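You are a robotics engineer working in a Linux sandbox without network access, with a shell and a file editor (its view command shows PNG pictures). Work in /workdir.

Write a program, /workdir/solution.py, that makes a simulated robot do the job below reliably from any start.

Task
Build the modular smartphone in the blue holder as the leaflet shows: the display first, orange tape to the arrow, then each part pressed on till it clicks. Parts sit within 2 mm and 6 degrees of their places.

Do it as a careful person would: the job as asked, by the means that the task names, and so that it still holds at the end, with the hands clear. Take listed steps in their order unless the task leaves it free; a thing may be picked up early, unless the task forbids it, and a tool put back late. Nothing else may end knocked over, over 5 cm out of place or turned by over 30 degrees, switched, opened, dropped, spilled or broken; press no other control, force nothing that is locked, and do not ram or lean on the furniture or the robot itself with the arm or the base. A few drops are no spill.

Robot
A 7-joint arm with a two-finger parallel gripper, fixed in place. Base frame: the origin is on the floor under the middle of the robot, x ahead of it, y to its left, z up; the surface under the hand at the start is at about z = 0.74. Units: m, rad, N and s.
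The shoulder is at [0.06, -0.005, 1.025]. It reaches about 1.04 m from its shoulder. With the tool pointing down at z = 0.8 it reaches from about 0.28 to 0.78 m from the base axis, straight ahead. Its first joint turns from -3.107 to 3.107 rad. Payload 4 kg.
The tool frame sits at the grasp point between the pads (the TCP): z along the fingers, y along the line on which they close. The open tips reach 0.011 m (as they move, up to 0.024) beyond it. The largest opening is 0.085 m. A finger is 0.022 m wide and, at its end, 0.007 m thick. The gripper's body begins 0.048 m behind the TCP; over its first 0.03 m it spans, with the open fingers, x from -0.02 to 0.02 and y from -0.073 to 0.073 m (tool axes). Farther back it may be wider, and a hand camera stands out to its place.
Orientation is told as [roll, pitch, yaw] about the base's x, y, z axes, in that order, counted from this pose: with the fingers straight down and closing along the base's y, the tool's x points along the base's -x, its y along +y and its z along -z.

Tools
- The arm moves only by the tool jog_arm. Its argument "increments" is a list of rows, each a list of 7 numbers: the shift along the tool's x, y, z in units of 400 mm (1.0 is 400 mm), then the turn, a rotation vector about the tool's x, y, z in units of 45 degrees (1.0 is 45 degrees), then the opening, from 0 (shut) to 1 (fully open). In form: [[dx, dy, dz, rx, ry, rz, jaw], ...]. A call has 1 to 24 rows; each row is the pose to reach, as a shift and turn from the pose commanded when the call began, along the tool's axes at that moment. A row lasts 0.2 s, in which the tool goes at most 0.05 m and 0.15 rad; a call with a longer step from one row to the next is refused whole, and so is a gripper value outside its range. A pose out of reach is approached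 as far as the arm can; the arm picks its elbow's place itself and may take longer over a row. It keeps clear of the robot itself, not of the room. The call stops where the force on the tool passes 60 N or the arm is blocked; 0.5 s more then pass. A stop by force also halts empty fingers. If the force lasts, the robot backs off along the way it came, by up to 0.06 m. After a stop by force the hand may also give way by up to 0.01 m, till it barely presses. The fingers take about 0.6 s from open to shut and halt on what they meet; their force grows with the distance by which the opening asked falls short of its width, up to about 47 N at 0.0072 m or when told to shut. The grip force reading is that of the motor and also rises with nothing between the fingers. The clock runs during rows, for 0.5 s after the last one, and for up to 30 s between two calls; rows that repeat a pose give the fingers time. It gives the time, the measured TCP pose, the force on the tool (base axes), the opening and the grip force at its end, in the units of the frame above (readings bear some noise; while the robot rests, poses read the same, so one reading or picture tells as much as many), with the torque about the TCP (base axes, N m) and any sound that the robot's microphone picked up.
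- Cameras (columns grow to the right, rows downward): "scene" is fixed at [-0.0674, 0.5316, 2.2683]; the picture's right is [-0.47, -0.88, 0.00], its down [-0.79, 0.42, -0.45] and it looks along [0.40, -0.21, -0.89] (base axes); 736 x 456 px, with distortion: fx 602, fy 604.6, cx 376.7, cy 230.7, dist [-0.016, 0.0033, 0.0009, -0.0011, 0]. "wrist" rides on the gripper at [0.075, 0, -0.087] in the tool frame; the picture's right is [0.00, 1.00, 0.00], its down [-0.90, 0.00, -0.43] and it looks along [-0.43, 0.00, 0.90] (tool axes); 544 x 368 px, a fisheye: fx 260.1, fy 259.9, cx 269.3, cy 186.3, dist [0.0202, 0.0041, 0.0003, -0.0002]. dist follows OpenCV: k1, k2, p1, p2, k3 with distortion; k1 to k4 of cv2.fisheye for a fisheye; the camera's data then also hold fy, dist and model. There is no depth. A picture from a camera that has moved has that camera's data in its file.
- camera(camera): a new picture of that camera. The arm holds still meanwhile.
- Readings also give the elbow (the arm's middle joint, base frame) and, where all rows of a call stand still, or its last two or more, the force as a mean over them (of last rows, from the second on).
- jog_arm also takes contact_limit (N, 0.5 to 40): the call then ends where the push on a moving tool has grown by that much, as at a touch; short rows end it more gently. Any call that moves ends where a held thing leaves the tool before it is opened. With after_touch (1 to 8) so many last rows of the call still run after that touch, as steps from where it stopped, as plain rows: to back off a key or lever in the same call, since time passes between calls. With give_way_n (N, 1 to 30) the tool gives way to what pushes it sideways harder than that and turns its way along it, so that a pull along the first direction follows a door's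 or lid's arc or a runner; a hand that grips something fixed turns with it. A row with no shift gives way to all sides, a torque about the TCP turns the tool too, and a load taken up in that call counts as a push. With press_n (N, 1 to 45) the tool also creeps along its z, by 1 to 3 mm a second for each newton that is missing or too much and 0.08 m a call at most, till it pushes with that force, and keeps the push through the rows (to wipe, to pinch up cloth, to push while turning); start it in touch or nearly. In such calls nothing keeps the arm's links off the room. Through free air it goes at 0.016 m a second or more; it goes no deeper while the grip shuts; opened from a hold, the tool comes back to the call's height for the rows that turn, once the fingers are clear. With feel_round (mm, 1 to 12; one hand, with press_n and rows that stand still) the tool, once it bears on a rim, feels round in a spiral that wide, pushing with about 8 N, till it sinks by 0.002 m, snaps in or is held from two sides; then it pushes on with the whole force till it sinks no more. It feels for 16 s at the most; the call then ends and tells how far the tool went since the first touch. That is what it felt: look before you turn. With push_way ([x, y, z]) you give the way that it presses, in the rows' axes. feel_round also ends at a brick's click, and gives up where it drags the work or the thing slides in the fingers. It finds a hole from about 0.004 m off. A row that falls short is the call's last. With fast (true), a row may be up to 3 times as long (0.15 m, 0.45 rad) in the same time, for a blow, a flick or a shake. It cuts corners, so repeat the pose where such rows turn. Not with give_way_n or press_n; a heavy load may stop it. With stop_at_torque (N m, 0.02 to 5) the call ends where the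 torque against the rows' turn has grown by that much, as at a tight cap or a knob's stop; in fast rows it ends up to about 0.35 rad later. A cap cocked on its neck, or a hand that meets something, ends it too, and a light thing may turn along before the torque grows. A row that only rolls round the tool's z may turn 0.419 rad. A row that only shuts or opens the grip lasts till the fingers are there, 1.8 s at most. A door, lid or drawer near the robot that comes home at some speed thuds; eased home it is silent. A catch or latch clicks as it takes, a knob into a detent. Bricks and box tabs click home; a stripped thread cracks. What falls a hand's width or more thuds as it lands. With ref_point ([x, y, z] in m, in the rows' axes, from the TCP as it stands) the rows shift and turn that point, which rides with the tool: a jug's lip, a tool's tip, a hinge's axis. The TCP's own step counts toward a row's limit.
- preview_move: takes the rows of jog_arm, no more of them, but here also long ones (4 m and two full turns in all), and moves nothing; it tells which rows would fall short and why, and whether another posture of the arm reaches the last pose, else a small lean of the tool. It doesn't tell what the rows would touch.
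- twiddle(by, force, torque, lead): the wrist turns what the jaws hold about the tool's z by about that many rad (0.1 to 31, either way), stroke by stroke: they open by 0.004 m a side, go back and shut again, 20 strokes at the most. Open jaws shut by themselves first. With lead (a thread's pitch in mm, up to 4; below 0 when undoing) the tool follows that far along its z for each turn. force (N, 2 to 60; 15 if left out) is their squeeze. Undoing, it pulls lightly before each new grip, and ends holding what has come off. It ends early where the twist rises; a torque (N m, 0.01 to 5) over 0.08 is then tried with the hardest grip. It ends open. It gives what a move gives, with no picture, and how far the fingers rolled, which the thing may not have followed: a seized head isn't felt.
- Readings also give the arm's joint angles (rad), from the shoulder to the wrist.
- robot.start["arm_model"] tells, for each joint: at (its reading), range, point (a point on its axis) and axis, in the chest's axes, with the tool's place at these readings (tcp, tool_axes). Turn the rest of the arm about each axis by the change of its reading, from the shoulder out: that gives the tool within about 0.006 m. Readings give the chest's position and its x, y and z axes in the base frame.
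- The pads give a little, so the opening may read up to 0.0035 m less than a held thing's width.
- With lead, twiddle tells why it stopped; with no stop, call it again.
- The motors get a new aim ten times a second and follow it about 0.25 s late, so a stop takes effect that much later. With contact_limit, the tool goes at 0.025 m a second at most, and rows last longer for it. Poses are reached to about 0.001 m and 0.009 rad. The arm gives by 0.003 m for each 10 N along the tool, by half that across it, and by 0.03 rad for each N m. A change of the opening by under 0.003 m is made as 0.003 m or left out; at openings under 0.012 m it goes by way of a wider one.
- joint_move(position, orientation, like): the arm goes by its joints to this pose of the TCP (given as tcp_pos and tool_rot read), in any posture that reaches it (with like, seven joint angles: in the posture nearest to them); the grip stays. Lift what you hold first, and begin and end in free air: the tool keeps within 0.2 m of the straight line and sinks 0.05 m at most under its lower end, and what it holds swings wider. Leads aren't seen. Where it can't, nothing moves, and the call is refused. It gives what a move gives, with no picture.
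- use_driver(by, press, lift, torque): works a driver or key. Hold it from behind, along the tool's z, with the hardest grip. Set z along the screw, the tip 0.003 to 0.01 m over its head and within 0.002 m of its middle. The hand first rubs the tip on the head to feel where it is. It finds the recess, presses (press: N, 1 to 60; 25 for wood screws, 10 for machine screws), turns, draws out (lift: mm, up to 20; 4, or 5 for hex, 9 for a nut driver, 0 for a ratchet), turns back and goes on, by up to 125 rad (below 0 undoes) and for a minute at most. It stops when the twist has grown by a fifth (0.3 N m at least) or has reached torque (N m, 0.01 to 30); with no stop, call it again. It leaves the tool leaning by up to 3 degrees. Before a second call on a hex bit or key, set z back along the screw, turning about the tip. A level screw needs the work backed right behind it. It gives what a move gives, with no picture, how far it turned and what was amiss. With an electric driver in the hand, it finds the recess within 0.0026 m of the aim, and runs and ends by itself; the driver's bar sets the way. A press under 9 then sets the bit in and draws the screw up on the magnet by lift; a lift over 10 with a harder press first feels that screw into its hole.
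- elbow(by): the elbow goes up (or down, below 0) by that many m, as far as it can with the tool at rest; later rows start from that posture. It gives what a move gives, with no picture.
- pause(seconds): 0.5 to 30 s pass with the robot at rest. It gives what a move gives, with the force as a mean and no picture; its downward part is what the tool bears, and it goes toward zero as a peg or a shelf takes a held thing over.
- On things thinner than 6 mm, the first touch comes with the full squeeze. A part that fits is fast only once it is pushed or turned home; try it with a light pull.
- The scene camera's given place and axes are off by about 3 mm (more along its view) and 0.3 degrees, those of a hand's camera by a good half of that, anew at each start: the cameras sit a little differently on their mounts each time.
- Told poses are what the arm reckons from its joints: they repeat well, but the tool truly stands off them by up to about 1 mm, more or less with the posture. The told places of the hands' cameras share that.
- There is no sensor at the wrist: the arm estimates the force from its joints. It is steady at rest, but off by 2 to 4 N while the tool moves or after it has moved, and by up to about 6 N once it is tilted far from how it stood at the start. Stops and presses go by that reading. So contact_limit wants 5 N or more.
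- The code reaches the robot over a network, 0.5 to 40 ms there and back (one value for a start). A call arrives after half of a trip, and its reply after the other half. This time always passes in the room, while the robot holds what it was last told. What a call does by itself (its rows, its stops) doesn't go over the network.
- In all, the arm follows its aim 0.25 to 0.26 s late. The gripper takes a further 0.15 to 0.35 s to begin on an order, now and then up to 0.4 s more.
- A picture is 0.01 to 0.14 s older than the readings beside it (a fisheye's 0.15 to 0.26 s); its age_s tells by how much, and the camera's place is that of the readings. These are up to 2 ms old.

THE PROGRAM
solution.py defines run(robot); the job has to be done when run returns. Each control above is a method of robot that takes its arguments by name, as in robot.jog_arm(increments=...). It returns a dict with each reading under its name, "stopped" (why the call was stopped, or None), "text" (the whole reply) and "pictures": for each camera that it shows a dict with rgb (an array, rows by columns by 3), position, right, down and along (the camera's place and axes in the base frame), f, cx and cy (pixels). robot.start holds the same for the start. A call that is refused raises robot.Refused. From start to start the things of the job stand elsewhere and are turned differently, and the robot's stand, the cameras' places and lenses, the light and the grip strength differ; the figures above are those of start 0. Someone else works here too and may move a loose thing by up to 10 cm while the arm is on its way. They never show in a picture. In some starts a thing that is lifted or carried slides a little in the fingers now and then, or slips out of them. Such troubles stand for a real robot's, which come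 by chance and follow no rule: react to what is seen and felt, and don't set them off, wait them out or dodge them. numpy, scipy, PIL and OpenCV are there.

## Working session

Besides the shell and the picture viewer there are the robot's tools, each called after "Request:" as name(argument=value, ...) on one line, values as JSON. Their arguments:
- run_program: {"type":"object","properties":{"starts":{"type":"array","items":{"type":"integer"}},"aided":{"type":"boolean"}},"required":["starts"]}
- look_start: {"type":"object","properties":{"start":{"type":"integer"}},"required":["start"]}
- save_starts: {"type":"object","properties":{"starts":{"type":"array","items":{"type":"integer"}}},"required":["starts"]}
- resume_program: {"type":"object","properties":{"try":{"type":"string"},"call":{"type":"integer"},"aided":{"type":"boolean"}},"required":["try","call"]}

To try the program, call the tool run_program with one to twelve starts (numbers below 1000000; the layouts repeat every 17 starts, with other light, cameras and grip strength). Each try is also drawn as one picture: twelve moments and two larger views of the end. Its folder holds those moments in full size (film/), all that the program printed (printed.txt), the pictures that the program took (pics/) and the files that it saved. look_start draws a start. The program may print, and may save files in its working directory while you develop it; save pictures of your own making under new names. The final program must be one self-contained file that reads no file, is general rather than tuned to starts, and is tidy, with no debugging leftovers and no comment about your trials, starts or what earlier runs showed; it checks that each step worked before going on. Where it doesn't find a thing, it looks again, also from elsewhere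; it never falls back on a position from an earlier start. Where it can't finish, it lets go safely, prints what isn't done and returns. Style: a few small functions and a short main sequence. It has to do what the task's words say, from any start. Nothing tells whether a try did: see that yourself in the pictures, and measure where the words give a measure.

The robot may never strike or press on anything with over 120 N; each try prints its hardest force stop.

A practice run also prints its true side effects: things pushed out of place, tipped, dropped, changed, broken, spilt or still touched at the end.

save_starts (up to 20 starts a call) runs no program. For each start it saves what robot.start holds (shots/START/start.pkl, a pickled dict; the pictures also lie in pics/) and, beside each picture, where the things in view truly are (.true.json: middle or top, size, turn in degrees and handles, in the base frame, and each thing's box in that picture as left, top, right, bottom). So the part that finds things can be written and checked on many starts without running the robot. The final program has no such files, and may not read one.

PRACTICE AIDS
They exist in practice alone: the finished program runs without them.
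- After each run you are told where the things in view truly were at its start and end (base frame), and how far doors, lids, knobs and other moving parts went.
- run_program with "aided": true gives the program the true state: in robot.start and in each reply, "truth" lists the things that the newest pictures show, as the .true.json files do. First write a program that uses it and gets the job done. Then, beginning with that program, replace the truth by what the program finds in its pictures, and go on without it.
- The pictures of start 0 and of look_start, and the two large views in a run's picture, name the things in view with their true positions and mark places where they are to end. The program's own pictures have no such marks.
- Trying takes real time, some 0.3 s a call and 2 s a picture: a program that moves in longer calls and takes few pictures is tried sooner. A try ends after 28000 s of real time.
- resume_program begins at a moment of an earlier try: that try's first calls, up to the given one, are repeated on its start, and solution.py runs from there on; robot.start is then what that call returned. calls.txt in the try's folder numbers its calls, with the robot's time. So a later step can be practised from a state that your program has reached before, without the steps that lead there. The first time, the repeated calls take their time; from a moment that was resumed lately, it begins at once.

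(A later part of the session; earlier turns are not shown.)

```bash
cd /workdir && cat src/g_bench.py src/h_grips.py
```

```text
# ---------------------------------------------------------------- finding the parts

SURE, LIKELY, POSSIBLE = 0.7, 0.5, 0.4
HOLDER_HULL = grid(np.linspace(-0.085, 0.085, 9), np.linspace(-0.048, 0.048, 5), [-0.016, 0])
# From the holder's middle: the station's extent, and the foot of the leaflet, which leans back by so much.
STATION_X, STATION_Y, LEAFLET_X, LEAFLET_LEAN = (-0.25, 0.35), (-0.45, 0.34), 0.125, 0.45
LANES = np.arange(-0.5, 0.5, 0.005)


def ring_marks(pictures, places):
    """From 0 to 1 for each place: a dark rim, round a dark or glaring middle, stands out from bare ground on all sides.
    Views that slant a little count most."""
    rays = about('z', np.arange(12) * np.pi / 6)[:, :, 0]
    sums, weights = np.zeros((2, len(places)))
    for picture in pictures:
        distances = apart(places, picture.eye)
        near = distances < 0.35
        circles = np.float32([places[near, None] + rays * radius * MM for radius in (2, 6.2, 10.5)])
        middle, rim, beyond = picture.brightness(circles)
        contrast = np.clip([1 - rim / beyond, np.maximum(1 - middle / beyond, (middle - 210) / 80)], 0, 0.5).sum(0)
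        ground, clear = picture.shows(circles[2], GROUND)
        weight = clear.all(1) * distances[near] ** 2 / (0.01 + distances[near] ** 2) ** 3
        sums[near] += weight / (1 / (contrast * ground + 0.03)).mean(1)
        weights[near] += weight
    return sums / (weights + 1)


class Bench:
    """The holder's pad, the parts fitted so far, and pictures of the bench in which to look for the others."""

    def __init__(self, hand):
        self.hand, self.fitted, self.close = hand, 0, []
        self.blocked, self.aim = np.ones_like(LANES), STILL
        self.pad = calibrate(hand, find_holder(hand))
        self.survey(0)

    def seat(self, part):
        return self.pad.carrying(Pose(np.array(part.seat) * MM + UP * part.shape.size[2] / 2, np.eye(3)))

    def on_holder(self, points, margin):
        u, v, _ = np.abs((points - self.pad.centre) @ self.pad.axes).T
        return (u < 0.085 + margin) & (v < 0.048 + margin)

    def terrain(self, points):
        """The height of the holder, or of the topmost part fitted in it, under these points; elsewhere that of the table."""
        heights = np.where(self.on_holder(points, 0), self.pad.centre[2] - 8 * MM, TABLE)
        solids = [(HOLDER.layers[1], (0, 0, -16))] + [(part.shape.layers[0], part.seat) for part in PARTS[:self.fitted]]
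        for layer, seat in solids:
            over = outside(layer, (points - self.pad.centre) @ self.pad.axes / MM - seat) < 0
            heights[over] = self.pad.centre[2] + (seat[2] + layer.top) * MM
        return heights

    def grounds(self, p, reach, pitch):
        """Places round p on which a part may rest: the table, mats and stands, or the holder and what is fitted in it."""
        places = area(p, reach, pitch)
        places[:, 2] = self.terrain(places)
        off = places[~self.on_holder(places, 0)]
        return np.vstack([places] + [off + UP * (level - TABLE) for level in (MAT, STAND)])

    def on_stand(self, part, pose):
        return abs(pose.centre[2] - part.shape.half_height(pose.axes) - STAND) < 3 * MM and not self.on_holder(pose.centre, 0)

    def past_leaflet(self, points):
        """How far these points lie behind the plane of the leaflet, and whether something stands in their lanes."""
        x, y, z = (points - self.pad.centre).T
        return np.maximum(x - LEAFLET_X - LEAFLET_LEAN * z, 0), np.interp(y, LANES, self.blocked) > 0

    def risk(self, tool, opening):
        """0 if the arm reaches a pose with the hand clear of the leaflet and over the things on the bench, else more."""
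        hull = tool.place(hand_hull(opening))
        low = np.where(self.on_holder(hull, 0.025), 0.028, 0.003) + self.pad.centre[2] - hull[:, 2]
        return strain(tool) + 30 * np.prod(self.past_leaflet(hull), 0).max() + 200 * max(0, *low[4:])

    def travel(self, goal, step=0.04):
        """Move through free air, keeping in front of the leaflet on the way to and from places beside it."""
        ends = [self.hand.pose, goal] if apart(self.hand.pose.centre, goal.centre) > 0.02 else []
        depths = [self.past_leaflet(tool.place(hand_hull(OPEN)))[0].max() for tool in ends]
        stages = [tool.moved(np.array([-depth, 0, 0])) for tool, depth in zip(ends, depths) if depth > 0.02]
        return all(self.hand.travel(stage, step) for stage in stages + [goal])

    def look_from(self, tool):
        self.hand.rise(TRAVEL)
        self.hand.opening = OPEN
        if self.hand.reply['joint angles'][5] < 0.1:
            self.hand.unwind()
        self.travel(tool)
        picture = self.hand.look()
        picture.holder = picture.cover(self.pad.place(HOLDER_HULL))
        return picture

    def survey(self, shift):
        """Take pictures of the whole station, from places shifted by so much, and see where the table behind it is bare."""
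        sideways = np.array([0.3, 0.15, 0, -0.15, -0.3]) + shift
        stations = [(-0.2, y, 0.3) for y in sideways] + [(-0.03, sideways[-1], 0.9)] + [(-0.03, y, 0.4) for y in sideways[::-1]]
        self.emptied = []
        self.pictures = [self.look_from(viewpoint(at_height(self.pad.centre + [x - abs(shift) / 2, y, 0], 0.87), np.pi, pitch))
                         for x, y, pitch in stations]
        self.map_lanes()

    def map_lanes(self):
        strips = at_height(self.pad.centre, TABLE) + grid(np.arange(0.17, 0.27, 0.005), LANES, [0])
        bare = np.max([picture.bare_table(strips).reshape(len(LANES), -1).mean(1) for picture in self.pictures], 0)
        self.blocked = np.convolve(bare < 0.9, np.ones(5), 'same')

    def close_views(self, p, span):
        """Three pictures of a thing of this span at p: from the middle, and from both sides, where it glares less."""
        side = np.copysign([0, 0.085, 0], self.hand.pose.centre[1] - p[1])
        pictures = []
        for aside in (side, -side, STILL):
            views = [(0.3 * pitch + 4 * back, Pose(at_height(p + aside - [np.sin(pitch) * 0.05 + back, 0, 0], TRAVEL + span / 7),
                                                   tool_axes([0, pitch, np.pi])))
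                     for pitch, back in grid(np.arange(0, 0.8, 0.05), np.arange(0, 0.2, 0.02))]
            pictures.insert(0, self.look_from(min(views, key=lambda view: view[0] + self.risk(view[1], OPEN))[1]))
        return pictures

    def guesses(self, part, pictures, rests, holder_too):
        """Where these pictures seem to show a part, best first."""
        pitch = part.shape.pitch
        places = self.pad.centre + grid(np.arange(*STATION_X, pitch), np.arange(*STATION_Y, pitch), [0])
        places[:, 2] = np.maximum(self.terrain(places) + 3 * MM, MAT + 3 * MM * (part.shape is not RING))
        places = places[(np.prod(self.past_leaflet(places), 0) < 0.03) & (holder_too | ~self.on_holder(places, 3 * MM))]
        if part.shape is RING:
            found = [(mark, place) for mark, place in zip(ring_marks(pictures, places), places) if mark > 0.3]
        else:
            found = [(mark, pose.centre) for picture in pictures
                     for mark, pose in search(part.shape, [picture], places[apart(places, picture.eye) < 0.22], rests)]
        seen = [] if holder_too else list(self.emptied)
        for mark, place in sorted(found, key=lambda entry: -entry[0]):
            if mark > 0.3 and all(apart(place, other) > 0.015 for other in seen):
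                seen.append(place)
                yield place

    def inspect(self, part, p, reach):
        """Look closely for a part within reach of p; gives its mark, 0 if it is another part, and its pose.
        Standing upright on a stand counts for it."""
        shape = part.shape
        self.close = self.close_views(p, shape.size.max())
        places = self.grounds(p, reach + shape.size.max() / 4, shape.pitch / (1.5 if shape.round else 1))
        mark, pose, untouched = 0, None, False
        for rests, freedom, weight in ((UPRIGHT, LYING, 1), (shape.rests[1:], LYING, 0.83), (UPRIGHT, LEANING, 0.9), (shape.leans, LEANING, 0.8)):
            found = [seen for _, seen in search(shape, self.close, places, rests, freedom) if not self.is_fitted(seen)]
            for own, seen in (polish(shape, seen, self.close, freedom) for seen in found[:1]):
                if own * weight > mark:
                    mark, pose, untouched = own * weight, seen, freedom is LYING and rests is UPRIGHT and self.on_stand(part, seen)
            if mark > (0.35 if untouched else SURE):
                break
        if not pose or self.is_fitted(pose) or (mark < SURE or pose.tilt > 0.1) and self.rival_mark(part, pose) > mark:
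            return 0, None
        return mark + 0.08 * untouched, pose

    def is_fitted(self, pose):
        """Whether this is where one of the small parts has been fitted."""
        return any(np.linalg.norm(pose.centre - self.seat(part).centre) < 3 * MM for part in PARTS[2:self.fitted])

    def rival_mark(self, part, pose):
        """The best mark that another loose part, standing upright, gets at this place in the close views."""
        marks = [0]
        for shape in {other.shape for other in PARTS[self.fitted:]} - {part.shape}:
            places = area(at_height(pose.centre, STAND), shape.size.max() / 2, shape.pitch)
            marks += [mark for mark, rival in search(shape, self.close, places, UPRIGHT)[:1]
                      if (np.abs(pose.within(rival).centre) < shape.size / 2 + [0, 0, 4 * MM]).all()]
        return max(marks)

    def leads(self, part, near):
        """Ever wider searches for a part, each as the places at which to look closely and how far round them."""
        if near is None:
            yield self.guesses(part, self.pictures, UPRIGHT, False), 0.02
            yield self.guesses(part, self.pictures, part.shape.rests, False), 0.02
        else:
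            yield [near.centre], 0.04
            yield self.guesses(part, self.close, part.shape.rests, True), 0.02
        for shift in (0.04, -0.04, 0):
            self.survey(shift)
            yield self.guesses(part, self.pictures, part.shape.rests, True), 0.02

    def locate(self, part, near):
        """The pose of a part, measured in close views; near is about how it was let go, if it has been handled."""
        for places, reach in self.leads(part, near):
            best, pose = POSSIBLE, None
            for p in islice(places, 5):
                mark, seen = self.inspect(part, p, reach)
                if mark > LIKELY and apart(seen.centre, p) < 0.025:
                    return seen
                if mark > best:
                    best, pose = mark, seen
            if pose:
                mark, pose = self.inspect(part, pose.centre, 0.01)
                if mark > POSSIBLE:
                    return pose
        raise Unfinished(f'the {part.name} was not found')

    def free_place(self):
        """The barest place on the table in front of the holder."""
        places = at_height(self.pad.centre, TABLE) + grid([-0.11, -0.14], [0, -0.04, 0.04], [0])
        picture = min(self.pictures, key=lambda picture: apart(picture.eye, places[0]))
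        return min(places, key=lambda p: round(picture.clutter(area(p, 0.04, 2 * MM)), 2))


# ---------------------------------------------------------------- planning grips

# A way to move a part: the tool's poses where it takes it and puts it, the width gripped, and whether it goes to its seat.
Way = namedtuple('Way', 'take put width seats')
FINGER_EDGE = 0.011
RIGHTING_UP, RIGHTING_DOWN = np.radians([57, -47])
# A lens ring looks round, but catches only at every eighth of a turn; so each new grip twists it on by a sixth of that.
TWIST = np.radians(7.5)


def forward(yaw):
    """The level direction from the fingers to the camera."""
    return tool_axes([0, 0, yaw])[:, 0]


def grip_at(spot, yaw, pitch, width, behind):
    """The tool pose with the fingertips' lowest corners so far behind a spot, and level with it."""
    axes = tool_axes([0, pitch, yaw])
    return Pose(spot - forward(yaw) * behind - axes @ [-FINGER_EDGE, 0, tip_reach(width)], axes)


def centred(pitch, gap):
    """How far behind a spot the fingertips' corners go for their middles, or edges so far over them, to be at it."""
    return min(FINGER_EDGE, gap / np.tan(pitch + 1e-6))


def grip_yaws(shape, pose, across):
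    """The tool's yaws at which the jaws close along this axis of a part."""
    if shape.round and across < 2:
        level = abs(pose.axes[2, 2]) > 0.9
        return pose.yaw + np.arange(8) * np.pi / 4 if level else heading(pose.axes[:, 2]) + np.array([0, np.pi])
    return heading(pose.axes[:, across]) + np.array([0.5, 1.5]) * np.pi if abs(pose.axes[2, across]) < 0.6 else []


def tip_spot(bench, part, pose, tips):
    """The spot under a part's middle at which the fingertips are so high over its underside, yet off the ground."""
    bottom = pose.centre[2] - part.shape.half_height(pose.axes)
    raised = bench.on_stand(part, pose) or bench.on_holder(pose.centre, 0) and part.shape is RING
    return at_height(pose.centre, bottom + (tips if raised else max(tips, 0.2 * MM)))


def seat_ways(bench, part, pose):
    """Ways to take an upright part straight to its seat, with their costs."""
    shape, seat = part.shape, bench.seat(part).moved(bench.aim)
    width, length = shape.size[part.across], shape.size[1 - part.across]
    period = (np.pi / 2 if width == length else np.pi) if part.turnable else 2 * np.pi
    level = Pose(pose.centre, about('z', seat.yaw + (TWIST if shape.round else wrap(pose.yaw - seat.yaw, period))))
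    spot = tip_spot(bench, part, pose, part.tips * MM)
    least = 20 if part.thin and not bench.on_stand(part, pose) else 0
    shifts = np.array([0, 20, 40, 51] if length > 0.1 else [0, -2, 2, -4, 4, -6, 6] if length < 0.02 else [0]) * MM
    for yaw, pitch, shift, flip in product(grip_yaws(shape, level, part.across), np.radians(np.arange(least, 56, 5)),
                                           shifts, [0, np.pi][:1 + part.turnable]):
        if shape.round:
            level = Pose(pose.centre, about('z', yaw + (1 - part.across) * np.pi / 2))
        behind = centred(pitch, (0.5 if shape.round else 1.2) * MM) + shift
        if shift <= 0 <= behind or pitch == 0 or length > 0.1:
            take = grip_at(spot, yaw, pitch, width, behind)
            put = Pose(seat.centre, seat.axes @ about('z', flip)).carrying(take.within(level))
            yield pitch + abs(shift) * (15 if length > 0.1 else 40) + 0.1 * flip * (not shape.round), Way(take, put, width, True)


def aside_ways(bench, part, pose):
    """Ways to put a part on the free table, on the way turning it towards upright if the grip allows, with their costs."""
    shape, place = part.shape, bench.free_place()
    spot, away = tip_spot(bench, part, pose, 0.2 * MM), heading(place - SHOULDER)
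    for across in (0, 2) if shape.round else range(3):
        width = shape.size[across]
        for yaw in grip_yaws(shape, pose, across) if 4.5 * MM < width < 0.07 else []:
            half = np.abs(forward(yaw) @ pose.axes) @ shape.size / 2
            facing = forward(yaw) @ pose.axes[:, 2]
            options = [(4, pitch, pitch, centred(pitch, MM)) for pitch in (0, 0.3, 0.5)[part.thin:]]
            if facing > 0.6:
                options.append((1, 0, RIGHTING_UP, half + MM))
            elif facing < -0.6:
                options.append((1.3, 0, RIGHTING_DOWN, 2 * FINGER_EDGE - half - MM))
            elif pose.axes[2, 2] < -0.8:
                end = RIGHTING_DOWN if half > 0.012 else RIGHTING_UP - np.pi / 2
                options.append((0.3 + 20 * half, RIGHTING_UP, end, -0.5 * MM if shape.round else half - 3 * MM))
            for (cost, pitch, end, behind), slant in product(options, np.radians([45, -45, 60, -60, 75, -75])):
                take = grip_at(spot, yaw, pitch, width, behind)
                axes = tool_axes([0, end, away + slant + np.pi * (end >= 0)])
                inner = pose.within(take)
                lowest = (np.vstack([inner.place(box(shape.size)), hand_hull(width)]) @ axes[2]).min()
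                put = Pose(at_height(place - axes @ inner.centre, TABLE - lowest), axes)
                next_take = grip_at(place, away + slant + np.pi, RIGHTING_UP, width, 0)
                yield cost + pitch + 0.1 * abs(slant) + bench.risk(next_take, width) / 9, Way(take, put, width, False)


def crowding(bench, tool, width):
    """0 if the fingertips, round a thing of this width, are clear of the holder and the parts fitted in it, else up to 1."""
    gaps = np.outer([-1, 1], width / 2 + np.array([-1, 2, 6, 10]) * MM).ravel()
    tips = tool.place(grid(np.linspace(-0.012, 0.012, 9), gaps, [tip_reach(width)]))
    return np.clip((bench.terrain(tips) - tips[:, 2]).max() / MM - 2.2, 0, 1)


def plan(bench, part, pose, failed):
    """The best way to move a part: in reach, with room for the fingers, and unlike the grips that have failed."""
    def cost(entry):
        own, (take, put, width, _) = entry
        prints = grid(np.linspace(-0.013, 0.013, 7), np.outer([-1, 1], width / 2 + np.array([4, 7, 10, 13]) * MM).ravel(), [0])
        prints = Pose(take.place(UP * tip_reach(width)), tool_axes([0, 0, tool_angles(take)[2]])).place(prints)
        prints[:, 2] = pose.centre[2] - part.shape.half_height(pose.axes)
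        clutter = np.mean([picture.clutter(prints) for picture in bench.close])
        repeats = sum(apart(take.centre, other.centre) < 0.03 and abs(take.axes[:, 1] @ other.axes[:, 1]) > 0.9 for other in failed)
        wound = sum(abs(tool_angles(tool)[2] - 3.9) for tool in (take, put))
        risks = sum(bench.risk(tool, width + 8 * MM) + crowding(bench, tool, width) for tool in (take, put))
        return own + 3 * clutter + 2.5 * repeats + 0.05 * wound + risks

    ways = [*aside_ways(bench, part, pose), *(seat_ways(bench, part, pose) if pose.tilt < 0.2 else [])]
    if not ways:
        raise Unfinished(f'the {part.name} lies so that it cannot be gripped')
    return min(ways, key=cost)[1]
```

```bash
cd /workdir && cat src/a_geometry.py src/f_holder.py dev/wrap.py; cat dev/e14.py; cat dev/mkres.py; ls dev runs
```

```text
import numpy as np
import cv2
from collections import namedtuple
from itertools import islice, product
from scipy.optimize import least_squares
from scipy.spatial import cKDTree
from scipy.spatial.distance import cdist
from scipy.spatial.transform import Rotation as Rot

# ---------------------------------------------------------------- geometry

MM = 0.001
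OPEN = 0.085
TABLE, MAT, STAND = 0.740, 0.745, 0.752
UP = np.array([0.0, 0.0, 1.0])
STILL = np.zeros(3)
TOOL_DOWN = np.diag([-1.0, 1.0, -1.0])
SHOULDER = np.array([0.06, -0.005, 1.025])
WRIST_BEHIND_TCP, EASY_REACH, FULL_REACH = 0.3095, 0.702, 0.726
CAMERA_AT = np.array([0.0751, 0.0, -0.0874])
CAMERA_AXES = np.array([[0, 1, 0], [-0.90283, 0, -0.43], [-0.43, 0, 0.90283]]).T


class Pose(namedtuple('Pose', 'centre axes')):
    """Where a thing is: its middle, and its own axes as columns."""

    def place(self, points):
        return self.centre + points @ self.axes.T

    def moved(self, shift, turn=STILL):
        return Pose(self.centre + shift, Rot.from_rotvec(turn).as_matrix() @ self.axes)

    def carrying(self, inner):
        """The pose of a thing whose pose within this one is given."""
        return Pose(self.place(inner.centre), self.axes @ inner.axes)

    def within(self, outer):
        return Pose((self.centre - outer.centre) @ outer.axes, outer.axes.T @ self.axes)

    def turn_to(self, other):
        return Rot.from_matrix(other.axes @ self.axes.T).as_rotvec()

    @property
    def yaw(self):
        return heading(self.axes[:, 0])

    @property
    def tilt(self):
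        return np.arccos(np.clip(self.axes[2, 2], -1, 1))


def about(axis, angle):
    return Rot.from_euler(axis, angle).as_matrix()


def tool_axes(angles):
    return Rot.from_euler('xyz', angles).as_matrix() @ TOOL_DOWN


def tool_angles(tool):
    """Roll, pitch and yaw, the yaw counted so that the wrist gets there without winding up."""
    roll, pitch, yaw = Rot.from_matrix(tool.axes @ TOOL_DOWN).as_euler('xyz')
    away = heading(tool.centre - SHOULDER)
    return np.array([roll, pitch, away + (yaw - away) % (2 * np.pi)])


def wrap(angle, period=2 * np.pi):
    return (angle + period / 2) % period - period / 2


def heading(vector):
    return np.arctan2(vector[1], vector[0])


def at_height(p, z):
    return np.array([p[0], p[1], z])


def apart(p, q):
    """Horizontal distance."""
    return np.linalg.norm((p - q)[..., :2], axis=-1)


def grid(*ranges):
    return np.stack(np.meshgrid(*ranges), -1).reshape(-1, len(ranges))


def tip_reach(opening):
    """How far the fingertips stand out beyond the TCP at this opening."""
    return np.sqrt(0.0575 ** 2 - (opening / 2 - 0.0055) ** 2) - 0.033


def hand_hull(opening):
    """The corners of the fingertips, the knuckles and the wrist with its camera, in the tool's axes."""
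    tips, knuckles = opening / 2 + 0.007, opening / 3 + 0.045
    return np.vstack([grid([-0.011, 0.011], [-tips, tips], [tip_reach(opening)]),
                      grid([-0.02, 0.02], [-knuckles, knuckles], [-0.05]),
                      grid([-0.045, 0.095], [-0.035, 0.035], [-0.085])])


def box(size):
    return grid(*[[-0.5, 0.5]] * 3) * size


def strain(tool):
    """0 for a pose within easy reach, up to 1 with the arm nearly stretched, 9 or more out of reach."""
    wound = abs(tool_angles(tool)[2] - heading(tool.centre - SHOULDER) - np.pi)
    wrist = tool.place(-WRIST_BEHIND_TCP * UP)
    cramped = apart(wrist, SHOULDER) < (0.23 if wrist[2] > SHOULDER[2] else 0.3)
    stretch = max(0, (np.linalg.norm(wrist - SHOULDER) - EASY_REACH) / (FULL_REACH - EASY_REACH))
    return stretch + 9 * (wound > 2.5 or cramped or stretch > 1)


# ---------------------------------------------------------------- finding the holder

TRAVEL = 0.812
CALIBRATION_VIEWS = [(180, 0, (0, 0.11, 0.1)), (180, 0, (0, -0.11, 0.1)), (90, 0.1, (-0.08, 0, 0.1)), (90, 0, (0, 0, 0.08)),
                     (180, 0.5, (0, 0, 0.07)), (270, 0.45, (0, 0, 0.07)), (270, 0, (-0.1, 0, 0.1)), (270, 0, (0, 0, 0.08)),
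                     (180, 0, (0, 0, 0.07))]


def viewpoint(p, yaw, pitch):
    """A tool pose at p, pitched otherwise and drawn in as far as the reach demands."""
    for extra, pull in grid([*np.arange(0, 0.55, 0.05), -0.1, -0.2, -0.3], np.arange(0, 0.3, 0.01)):
        tool = Pose(p - pull * at_height(p - SHOULDER, 0), tool_axes([0, pitch + extra, yaw]))
        if not strain(tool):
            return tool
    return Pose(p, tool_axes([0, 0, yaw]))


def area(centre, reach, pitch):
    span = np.arange(-reach, reach + 1e-9, pitch)
    places = grid(span, span, [0]) + centre
    return places[apart(places, centre) < reach]


def find_holder(hand):
    """Look for the blue holder from above, and from other places till it is seen."""
    hand.unwind()
    for x, y in [(0.55, 0.0), (0.55, 0.3), (0.45, -0.25), (0.4, 0.15), (0.4, 0.45)]:
        hand.go(viewpoint(np.array([x, y, 1.05]), np.pi, 0.35))
        picture = hand.look()
        found = search(HOLDER, [picture], area(at_height(picture.eye, TABLE), 0.4, HOLDER.pitch), UPRIGHT)
        if found and found[0][0] > 0.4:
            return found[0][1]
    raise Unfinished('the blue holder was not found')


def calibrate(hand, holder):
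    """View the holder from all round and touch its pad; fits the camera's mount and gives the pose of the pad's top."""
    pictures = []
    for yaw, pitch, offset in CALIBRATION_VIEWS:
        hand.go(viewpoint(holder.centre + offset, np.radians(yaw), pitch))
        pictures.append(hand.look())
    holder = fit_mount(hand, holder, pictures, None)
    hand.set_opening(0)
    touch = Pose(holder.centre + UP * (8 * MM + tip_reach(0)), tool_axes([0, 0, np.pi]))
    hand.go(touch.moved(UP * 6 * MM), step=0.012)
    hand.settle(touch.moved(UP * 5 * MM))
    error = hand.press(touch, 7, deepest=5 * MM)
    hand.rise(TRAVEL)
    if abs(error) > 4.5 * MM:
        raise Unfinished("the holder's pad was not felt where it was seen")
    holder = fit_mount(hand, holder, pictures, holder.centre[2] + error)
    return towards_arrow(holder, pictures).moved(UP * 8 * MM)


def fit_mount(hand, holder, pictures, height):
    """Fit the holder's pose and the camera's mount together; height is that of the holder's middle, if known."""
    def misfits(x):
        for picture in pictures:
            picture.set_mount(x[4:])
        known = 0 if height is None else (holder.centre[2] + x[2] - height) / (0.02 * MM)
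        return np.r_[misfit(holder.moved(x[:3], UP * x[3])), known, x[4:] / scale[4:] * 0.3]

    scale = np.array([MM, MM, MM, 0.005] + [MM] * 3 + [0.005] * 3)
    for reach in (9, 6, 4, 3, 2, 1.5, 1.5):
        misfit = edge_misfit(HOLDER, holder, pictures, reach)
        start = np.r_[0, 0, 0 if height is None else height - holder.centre[2], 0, hand.mount]
        x = least_squares(misfits, start, x_scale=scale, loss='cauchy', f_scale=reach / 4).x
        misfits(x)
        holder, hand.mount = holder.moved(x[:3], UP * x[3]), x[4:]
    if grade(HOLDER, holder, pictures) < 0.25:
        raise Unfinished('the blue holder could not be measured')
    return holder


def towards_arrow(holder, pictures):
    """The holder's pose, with its long axis pointing to the end that bears the orange arrow."""
    ends = [holder, holder.moved(STILL, UP * np.pi)]
    orange = [np.mean([np.prod(picture.shows(end.place(ARROW), COLOUR_NAMES.index('orange')), 0) for picture in pictures])
              for end in ends]
    if abs(orange[0] - orange[1]) < 0.15:
        raise Unfinished("the holder's arrow was not seen")
    return ends[np.argmax(orange)]




# ================================================================ development tracing
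import pickle, time, traceback, functools
np.set_printoptions(suppress=True, precision=1, linewidth=220)
NAMES=['display module','core frame','vibration motor','charging port module','speaker module','module bracket','logic board','sim holder','radio shield','processor shield','earpiece module','zoom camera','wide camera','slim battery','charging coil','teal back shell','camera bezel','lens ring','lens ring']
LOG=[]; OUT=[]; STACK=[]; ST={'truth':[], 'part':None, 'n':0}
def say(*a): OUT.append(' '.join(str(x) for x in a))
class Proxy:
    def __init__(s, r): s.r=r; s.start=r.start; s.Refused=r.Refused
    def __getattr__(s, name):
        def call(**kw):
            if ST['n']>2600 or ST['n']-ST.get('n0',0)>(1300 if 'ring' in str(ST['part']) else 500): raise RuntimeError('cap')
            rep=getattr(s.r,name)(**kw); ST['n']+=1
            e={k:v for k,v in rep.items() if k not in('pictures','text')}
            e.update(call=name,kw=kw,stack=tuple(STACK),part=ST['part'],n=ST['n'])
            if name=='camera':
                c=rep['pictures'][kw['camera']]; e['cam']=dict(c,rgb=cv2.imencode('.png',c['rgb'])[1]); ST['truth']=rep.get('truth') or []
                h=ST.get('hand')
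                if h: e.update(mount=h.mount.copy(),gains=h.gains,width=h.reply['gripper_width'])
            if rep.get('stopped') or rep.get('heard'): say('     #%d'%ST['n'],'/'.join(STACK[-3:]),'t=%.0f'%rep['time_s'],rep.get('stopped') or '',rep.get('heard') or '',np.array(rep['tcp_pos'])*1e3,rep['wrist_force'])
            LOG.append(e); return rep
        return call
def fp(p): return '%s y%.1f t%.0f'%(p.centre*1e3,np.degrees(p.yaw),np.degrees(p.tilt))
def vs_truth(part,p):
    name=NAMES[[q.name for q in PARTS].index(part.name)]
    T=[t for t in ST['truth'] if t['name']==name]
    if not T or p is None: return ''
    t=min(T,key=lambda t:apart(np.array(t['centre']),p.centre))
    return 'err %s y%.1f (tilt %s)'%((p.centre-t['centre'])*1e3,np.degrees(wrap(p.yaw-np.radians(t['yaw']),np.pi if part.turnable else 2*np.pi)),t['tilt'])
def trace(owner,name,show=None):
    get=(lambda:owner[name]) if isinstance(owner,dict) else (lambda:getattr(owner,name))
    try: f=get()
    except (KeyError,AttributeError): return
    @functools.wraps(f)
    def g(*a,**k):
        STACK.append(name); n0=ST['n']
        if name=='install': ST['part']=a[1].name; ST['n0']=ST['n']; say('==',a[1].name,'#%d'%ST['n'],'t=%.0f'%a[0].hand.reply['time_s'])
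        try: r=f(*a,**k)
        finally: STACK.pop()
        if show:
            try: say('  '+' '*len(STACK)+name,show(r,n0,*a,**k))
            except Exception as e: say('trace error',name,repr(e))
        return r
    if isinstance(owner,dict): owner[name]=g
    else: setattr(owner,name,g)
def show_press(r,n0,h,goal,force,**k):
    L=[e for e in LOG if e['n']>n0 and 'tcp_pos' in e]; off=np.mean(h.offsets,0)
    return 'F%s -> %s | '%(force,r if not isinstance(r,float) else round(r*1e3,1))+' '.join('%s%d'%((np.array(e['tcp_pos'])+off-goal.centre)*1e3,e['wrist_force'][2]) for e in L[-4:]).replace('[ ','[').replace('  ',' ')
G=globals()
def ang(t): return '%s@%s'%((t.centre*1e3).round(0).astype(int).tolist(),np.degrees(tool_angles(t))[1:].round(0).astype(int).tolist())
trace(G,'calibrate',lambda r,n0,h,ho:'%s mount %s %s'%(fp(r),h.mount[:3]*1e3,np.degrees(h.mount[3:]).round(2).tolist()))
trace(Bench,'inspect',lambda r,n0,b,part,p,*a,**k:'#%d at %s -> %.2f '%(n0,(p*1e3).round(0),r[0])+(fp(r[1])+' '+vs_truth(part,r[1]) if r[1] else ''))
trace(Bench,'rival_mark',lambda r,n0,*a:'%.2f'%r)
trace(Bench,'survey',lambda r,n0,b,*a,**k:'')
trace(G,'plan',lambda r,n0,*a:'%s -> %s w%.0f %s'%(ang(r.take),ang(r.put),r.width*1e3,'' if r.seats else 'ASIDE'))
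trace(G,'take',lambda r,n0,b,part,pose,way:'%s e %s w %.1f F %.0f'%(r is not None,(b.hand.pose.centre-way.take.centre)*1e3,b.hand.reply['gripper_width']*1e3,b.hand.reply['grasp_force']))
trace(G,'correct_aim',lambda r,n0,b,part,pose:'%s ring %s true %s'%(b.aim*1e3,(pose.centre-b.seat(part).centre)*1e3,[t['yaw'] for t in ST['truth'] if t['name']=='lens ring' and apart(np.array(t['centre']),pose.centre)<0.005]))
trace(Hand,'unwind',lambda r,n0,h:'#%d'%n0)
trace(G,'carry',lambda r,n0,b,*a,**k:'%s w %.1f F %.0f'%(r,b.hand.reply['gripper_width']*1e3,b.hand.reply['grasp_force']))
trace(Hand,'press',show_press)
for _n in('install','release','press_home','put_in','find_holder'): trace(G,_n)
_init=Hand.__init__
def _i(s,r): _init(s,r); ST['hand']=s
Hand.__init__=_i
#EXTRA
_run=run
def run(robot):
    t0=time.time(); c0=time.process_time()
    try: _run(Proxy(robot))
    except Exception: say(traceback.format_exc()); print('EXC',traceback.format_exc()[-300:])
    finally:
        open('trace.txt','w').write('\n'.join(OUT)+'\n'); pickle.dump(LOG,open('log.pkl','wb'))
        print('calls',ST['n'],'snaps',ST['hand'].snaps,'pops',ST['hand'].pops,'last',ST['part'],'real %.0f cpu %.0f'%(time.time()-t0,time.process_time()-c0))
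def _run(robot):
    hand,b=restore(robot)
    for k,p in ((16,np.array([0.776,0.006,0.754])),(5,np.array([0.776,-0.072,0.754]))):
        part=PARTS[k]
        for pitch,low in [(5,2),(5,1),(0,0),(15,1),(15,0),(10,0),(5,0),(5,0)]:
            m,pose=b.inspect(part,p,0.02)
            if pose.tilt>0.1: break
            w=part.shape.size[0]; yaw=min(grip_yaws(part.shape,pose,0),key=lambda y:abs(wrap(y-np.pi))); a=np.radians(pitch)
            g=grip_at(tip_spot(b,part,pose,(part.tips-low)*MM),yaw,a,w,centred(a,1.2*MM))
            say('TRY',part.name,pitch,low)
            if take(b,part,pose,Way(g,g,w,True)) is not None:
                hand.jog([(UP*3*MM,STILL)]*4); say('   up',hand.reply['gripper_width'],hand.reply['grasp_force']); hand.jog([(-UP*2.7*MM,STILL)]*3)
            release(hand)
# usage: mkres.py run call body.py  -> dev/_res.py with restored bench
import sys,pickle,glob,re,numpy as np
exec(open('/workdir/dev/P.py').read())
run,call,body=sys.argv[1],int(sys.argv[2]),sys.argv[3]
d=glob.glob('/workdir/runs/'+run+'*')[0]
L=pickle.load(open(d+'/log.pkl','rb'))
C=[e for e in L if 'cam' in e and e['n']<=call]
offs=[]
for e in C:
    prev=[q for q in L if q['n']<e['n'] and 'tcp_pos' in q][-1]
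    if e.get('gains') is not None: offs.append(pic(e).tool.centre-prev['tcp_pos'])
l=[l for l in open(d+'/trace.txt') if l.strip().startswith('calibrate')][-1]
v=[float(x) for x in re.findall(r'-?[\d.]+',l)[:4]]
last=[e for e in L if e['n']<=call and 'increments' in e['kw']][-1]
part=[e for e in L if e['n']>call][0]['part']
src='''
def restore(robot):
    hand=Hand(robot); hand.mount=np.array(%r); hand.gains=np.array(%r); hand.offsets=[np.array(%r)]*30; hand.opening=%r
    b=Bench.__new__(Bench); b.hand=hand; b.close=[]; b.emptied=[]; b.pictures=[]; b.blocked=np.ones_like(LANES); b.aim=STILL
    b.pad=Pose(np.array(%r)*MM,about('z',np.radians(%r))); b.fitted=[p.name for p in PARTS].index(%r)
    return hand,b
'''%(C[-1]['mount'].tolist(),C[-1]['gains'].tolist(),np.mean(offs,0).tolist(),last['kw']['increments'][-1][6]*0.085,v[:3],v[3],part)
open('/workdir/dev/_res.py','w').write(src+open(body).read())
dev:
P.py
_res.py
c1.py
c2.py
c3.py
cal2.py
col1.py
col2.py
e1.py
e10.py
e11.py
e12.py
e13.py
e14.py
e2.py
e3.py
e4.py
e5.py
e6.py
e7.py
e8.py
e9.py
ed.py
edge.py
exp3.py
exp4.py
exp5.py
exp6.py
exp7.py
exp8.py
exp9.py
explore1.py
explore2.py
fing.py
fit_holder.py
geo.py
hand_old.py
lg.py
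lib.py
lib2.py
mk3.py
mk5.py
mkres.py
rg.py
sm.py
t1.py
t10.py
t11.py
t12.py
t13.py
t14.py
t2.py
t20.py
t21.py
t22.py
t23.py
t24.py
t25.py
t26.py
t27.py
t28.py
t29.py
t3.py
t30.py
t31.py
t32.py
t33.py
t34.py
t4.py
t40.py
t41.py
t42.py
t43.py
t44.py
t45.py
t46.py
t47.py
t48.py
t49.py
t5.py
t50.py
wrap.py
x15.pkl
x15b.pkl

runs:
002_start1
003_start0
004_start15
005_start15
006_start15
007_start15
008_start15
009_start15
010_start15
011_start15
012_start15
013_start15
014_start15
015_start15
016_start17
016_start18
016_start19
016_start20
016_start21
016_start22
016_start23
016_start24
016_start25
017_start18
018_start18
018_start22
018_start23
018_start27
018_start28
018_start29
018_start30
018_start31
019_start18
019_start23
019_start29
019_start31
020_start29
021_start29
022_start29
023_start29
024_start29
025_start29
026_start29
027_start29
028_start29
029_start29
030_start31
031_start32
031_start33
031_start34
031_start35
031_start36
031_start37
032_start37
033_start37
034_start37
035_start2
036_start38
036_start39
036_start41
036_start42
036_start43
036_start44
036_start45
036_start47
037_start34
038_start50
038_start51
038_start52
038_start53
```

```bash
cd /workdir && export OMP_NUM_THREADS=1; for s in 51 53; do python dev/rg.py 038_start$s | tr -s ' ' | cut -c1-220 | head -40; done; ls view | head -50; cat dev/rg.py; cat dev/e12.py
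```

```text
start51

== first lens ring #919 t=1095
 aim [0. 0 ring [ 21.4 -270.4 -33. ] yaw [3] @[0, 187] @[0, 180]
 aim [ 0.2 -0. ring [-0.2 0.2 2.1] yaw [-6] F6 -> 1.2 F50 -> 1.1 @[0, 187] @[0, 180]
 aim [0. 0.1 ring [ 0.3 -0. 2. ] yaw [-13] F6 -> 1.2 F50 -> 1.4 @[0, 187] @[0, 180]
 aim [0.2 0.3 ring [-0.1 -0.2 2. ] yaw [-22] F6 -> 1.3 F50 -> 1.0 @[0, 187] @[0, 180]
 aim [0.2 0.3 ring [0.3 0.4 2. ] yaw [13] F6 -> 0.9 F50 -> 1.0 @[0, 187] @[0, 180]
 aim [0.3 0.5 ring [-0. -0.2 2.3] yaw [5] F6 -> 1.2 F50 -> 1.1 @[0, 187] @[0, 180]
 aim [0.3 0.3 ring [0.4 0.4 2.3] yaw [-6] F6 -> 1.0 F50 -> 1.1 @[0, 187] @[0, 180]
 aim [0.2 0.4 ring [ 0.3 -0. 2.2] yaw [-14] F6 -> 0.9 F50 -> 1.1 @[0, 187] @[0, 180]
 aim [-0. 0.4 ring [0.7 0. 2.1] yaw [-21] F6 -> 1.0 F50 -> 1.0 @[0, 187] @[0, 180]
 aim [0.1 0.5 ring [0.1 0.2 2.2] yaw [17] F6 -> 1.1 F50 -> 1.3 @[0, 187] @[0, 180]
 aim [0.3 0.6 ring [-0.4 -0. 2.2] yaw [5] F6 -> 1.0 F50 -> 1.0 @[0, 187] @[0, 180]
 aim [0.1 0.4 ring [0.3 0.3 1.9] yaw [-8] F6 -> 1.1 F50 -> 1.1 @[0, 187] @[0, 180]
 aim [0.2 0.3 ring [-0.1 0.4 2. ] yaw [-20] F6 -> 1.1 F50 -> 1.2 @[0, 187] @[0, 180]
 aim [0. 0.4 ring [0.8 0.1 2.1] yaw [18] F6 -> 1.1 F50 -> 1.0 @[0, 187] @[0, 180]
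 aim [0.2 0.5 ring [-0.9 0.2 1.9] yaw [16] F6 -> 1.1 F50 -> 1.2 @[0, 187] @[0, 180]
 aim [0.1 0.5 ring [0.5 0.2 2.1] yaw [10] F6 -> 0.9 F50 -> 1.2 @[0, 187] @[0, 180]
start53

== first lens ring #899 t=1115
 aim [0. 0 ring [-134.9 -4.3 -33. ] yaw [-10] @[0, 233] @[0, 180]
 aim [0.1 0.1 ring [-0.4 -0.3 1.7] yaw [-17] F6 -> 0.7 F50 -> 0.8 @[0, 188] @[0, 180]
 aim [0. 0 ring [0.3 0.1 1.7] yaw [18] F6 -> 0.8 F50 -> 0.7 @[0, 188] @[0, 180]
 aim [-0.1 0. ring [0.2 0.1 1.7] yaw [11] F6 -> 0.8 F50 -> 1.1 @[0, 188] @[0, 180]
 aim [-0.3 0.2 ring [ 0.2 -0. 1.6] yaw [4] F6 -> 0.6 F50 -> 0.8 @[0, 188] @[0, 180]
 aim [-0.1 0.3 ring [-0.5 0.1 1.8] yaw [-4] F6 -> 0.8 F50 -> 0.7 @[0, 188] @[0, 180]
 aim [-0.3 0.4 ring [0.5 0.2 1.9] yaw [-11] F6 -> 0.8 F50 -> 0.8 @[0, 188] @[0, 180]
 aim [-0.1 0.4 ring [-1. 0.2 1.6] yaw [21] F6 -> 0.8 F50 -> 0.8 @[0, 188] @[0, 180]
 aim [-0.2 0.4 ring [0.3 0.2 1.8] yaw [14] F6 -> 0.7 F50 -> 1.0 @[0, 188] @[0, 180]
 aim [-0.4 0.3 ring [0.3 0.3 1.7] yaw [-2] F6 -> 0.6 F50 -> 0.8 @[0, 188] @[0, 180]
 aim [-0.3 0.5 ring [-0.1 0.2 1.6] yaw [-10] F6 -> 0.8 F50 -> 0.8 @[0, 188] @[0, 180]
 aim [-0.1 0.6 ring [-0.4 0.3 1.7] yaw [-18] F6 -> 0.7 F50 -> 0.8 @[0, 188] @[0, 180]
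 aim [-0.4 0.6 ring [0.5 0.5 1.7] yaw [17] F6 -> 0.9 F50 -> 0.9 @[0, 188] @[0, 180]
 aim [-0.2 0.6 ring [-1. 0.4 1.7] yaw [10] F6 -> 0.8 F50 -> 0.9 @[0, 188] @[0, 180]
 aim [-0.3 0.8 ring [0.5 0.2 1.9] yaw [0] F6 -> 0.9 F50 -> 0.9 @[0, 188] @[0, 180]
 aim [-0.1 0.9 ring [-0.9 0.1 1.8] yaw [-8] F6 -> 0.7 F50 -> 0.9 @[0, 188] @[0, 180]
a.png
b.png
leaf0.png
leaf1.png
leaf2.png
leaf3.png
scenes0.png
scenes1.png
scenes2.png
import sys,glob,re
for d in sorted(glob.glob('/workdir/runs/'+sys.argv[1]+'*')):
    T=open(d+'/trace.txt').read()
    if '== first' not in T: continue
    print(d[-7:]); s=''
    for l in T[T.index('== first'):].split('\n'):
        t=l.strip()
        if t.startswith('correct_aim'):
            print(s); v=re.findall(r'\[.*?\]',t); s='  aim %s ring %s yaw %s'%(v[0][:-5],v[1],[round((y+22.5)%45-22.5) for y in eval(v[2])])
        elif t.startswith('plan'): s+=' '+' '.join(re.findall(r'@\[.*?\]',t))+(' ASIDE' if 'ASIDE' in t else '')
        elif t.startswith('take F') or t.startswith('carry F'): s+=' '+t[:11]
        elif re.match('press F(50|6) ',t): s+=' '+t[6:t.index('|')]
        elif ' snap ' in t or ' pop ' in t or '60 N' in t: s+=' SNAP' if ' snap ' in t else ' POP/60'
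        elif t.startswith('=='): s+='\n'+t
    print(s)
def _run(robot):
    hand,b=restore(robot)
    part=PARTS[17]; seat=b.seat(part)
    b.pictures=[b.look_from(viewpoint(at_height(b.pad.centre+[-0.2,0,0],0.87),np.pi,0.3))]
    def see():
        pose=b.locate(part,seat.centre); OUT.pop()
        t=min([t for t in ST['truth'] if t['name']=='lens ring'],key=lambda t:apart(np.array(t['centre']),seat.centre))
        bz=fit(PARTS[16].shape,b.seat(PARTS[16]),b.close,LYING); sh=fit(PARTS[15].shape,b.seat(PARTS[15]),b.close,LYING)
        say('SEE',t['centre'],t['yaw'],'ring',(pose.centre-seat.centre)*1e3,'bezel',(bz.centre-b.seat(PARTS[16]).centre)*1e3,'shell',(sh.centre-b.seat(PARTS[15]).centre)*1e3)
        return pose,np.radians(t['yaw'])
    pose,yaw=see()
    for d in [(-0.6,0),(0,0),(0.5,0),(1.0,0),(0.5,-0.6),(0.5,0.6)]:
        way=plan(b,part,pose,[]); off=take(b,part,pose,way)
        put=seat.moved(np.r_[d,0]*MM,-UP*wrap(yaw,np.pi/4)).carrying(way.put.carrying(off).within(seat))
        hand.go(hand.pose.moved(UP*4*MM)); hand.go(put.moved(UP*5*MM)); hand.settle(put.moved(UP*4*MM)); hand.press(put,5,deepest=MM); release(hand)
        say('TRY',d); pose,yaw=see(); press_home(b,part); pose,yaw=see()
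        if hand.snaps: break
```

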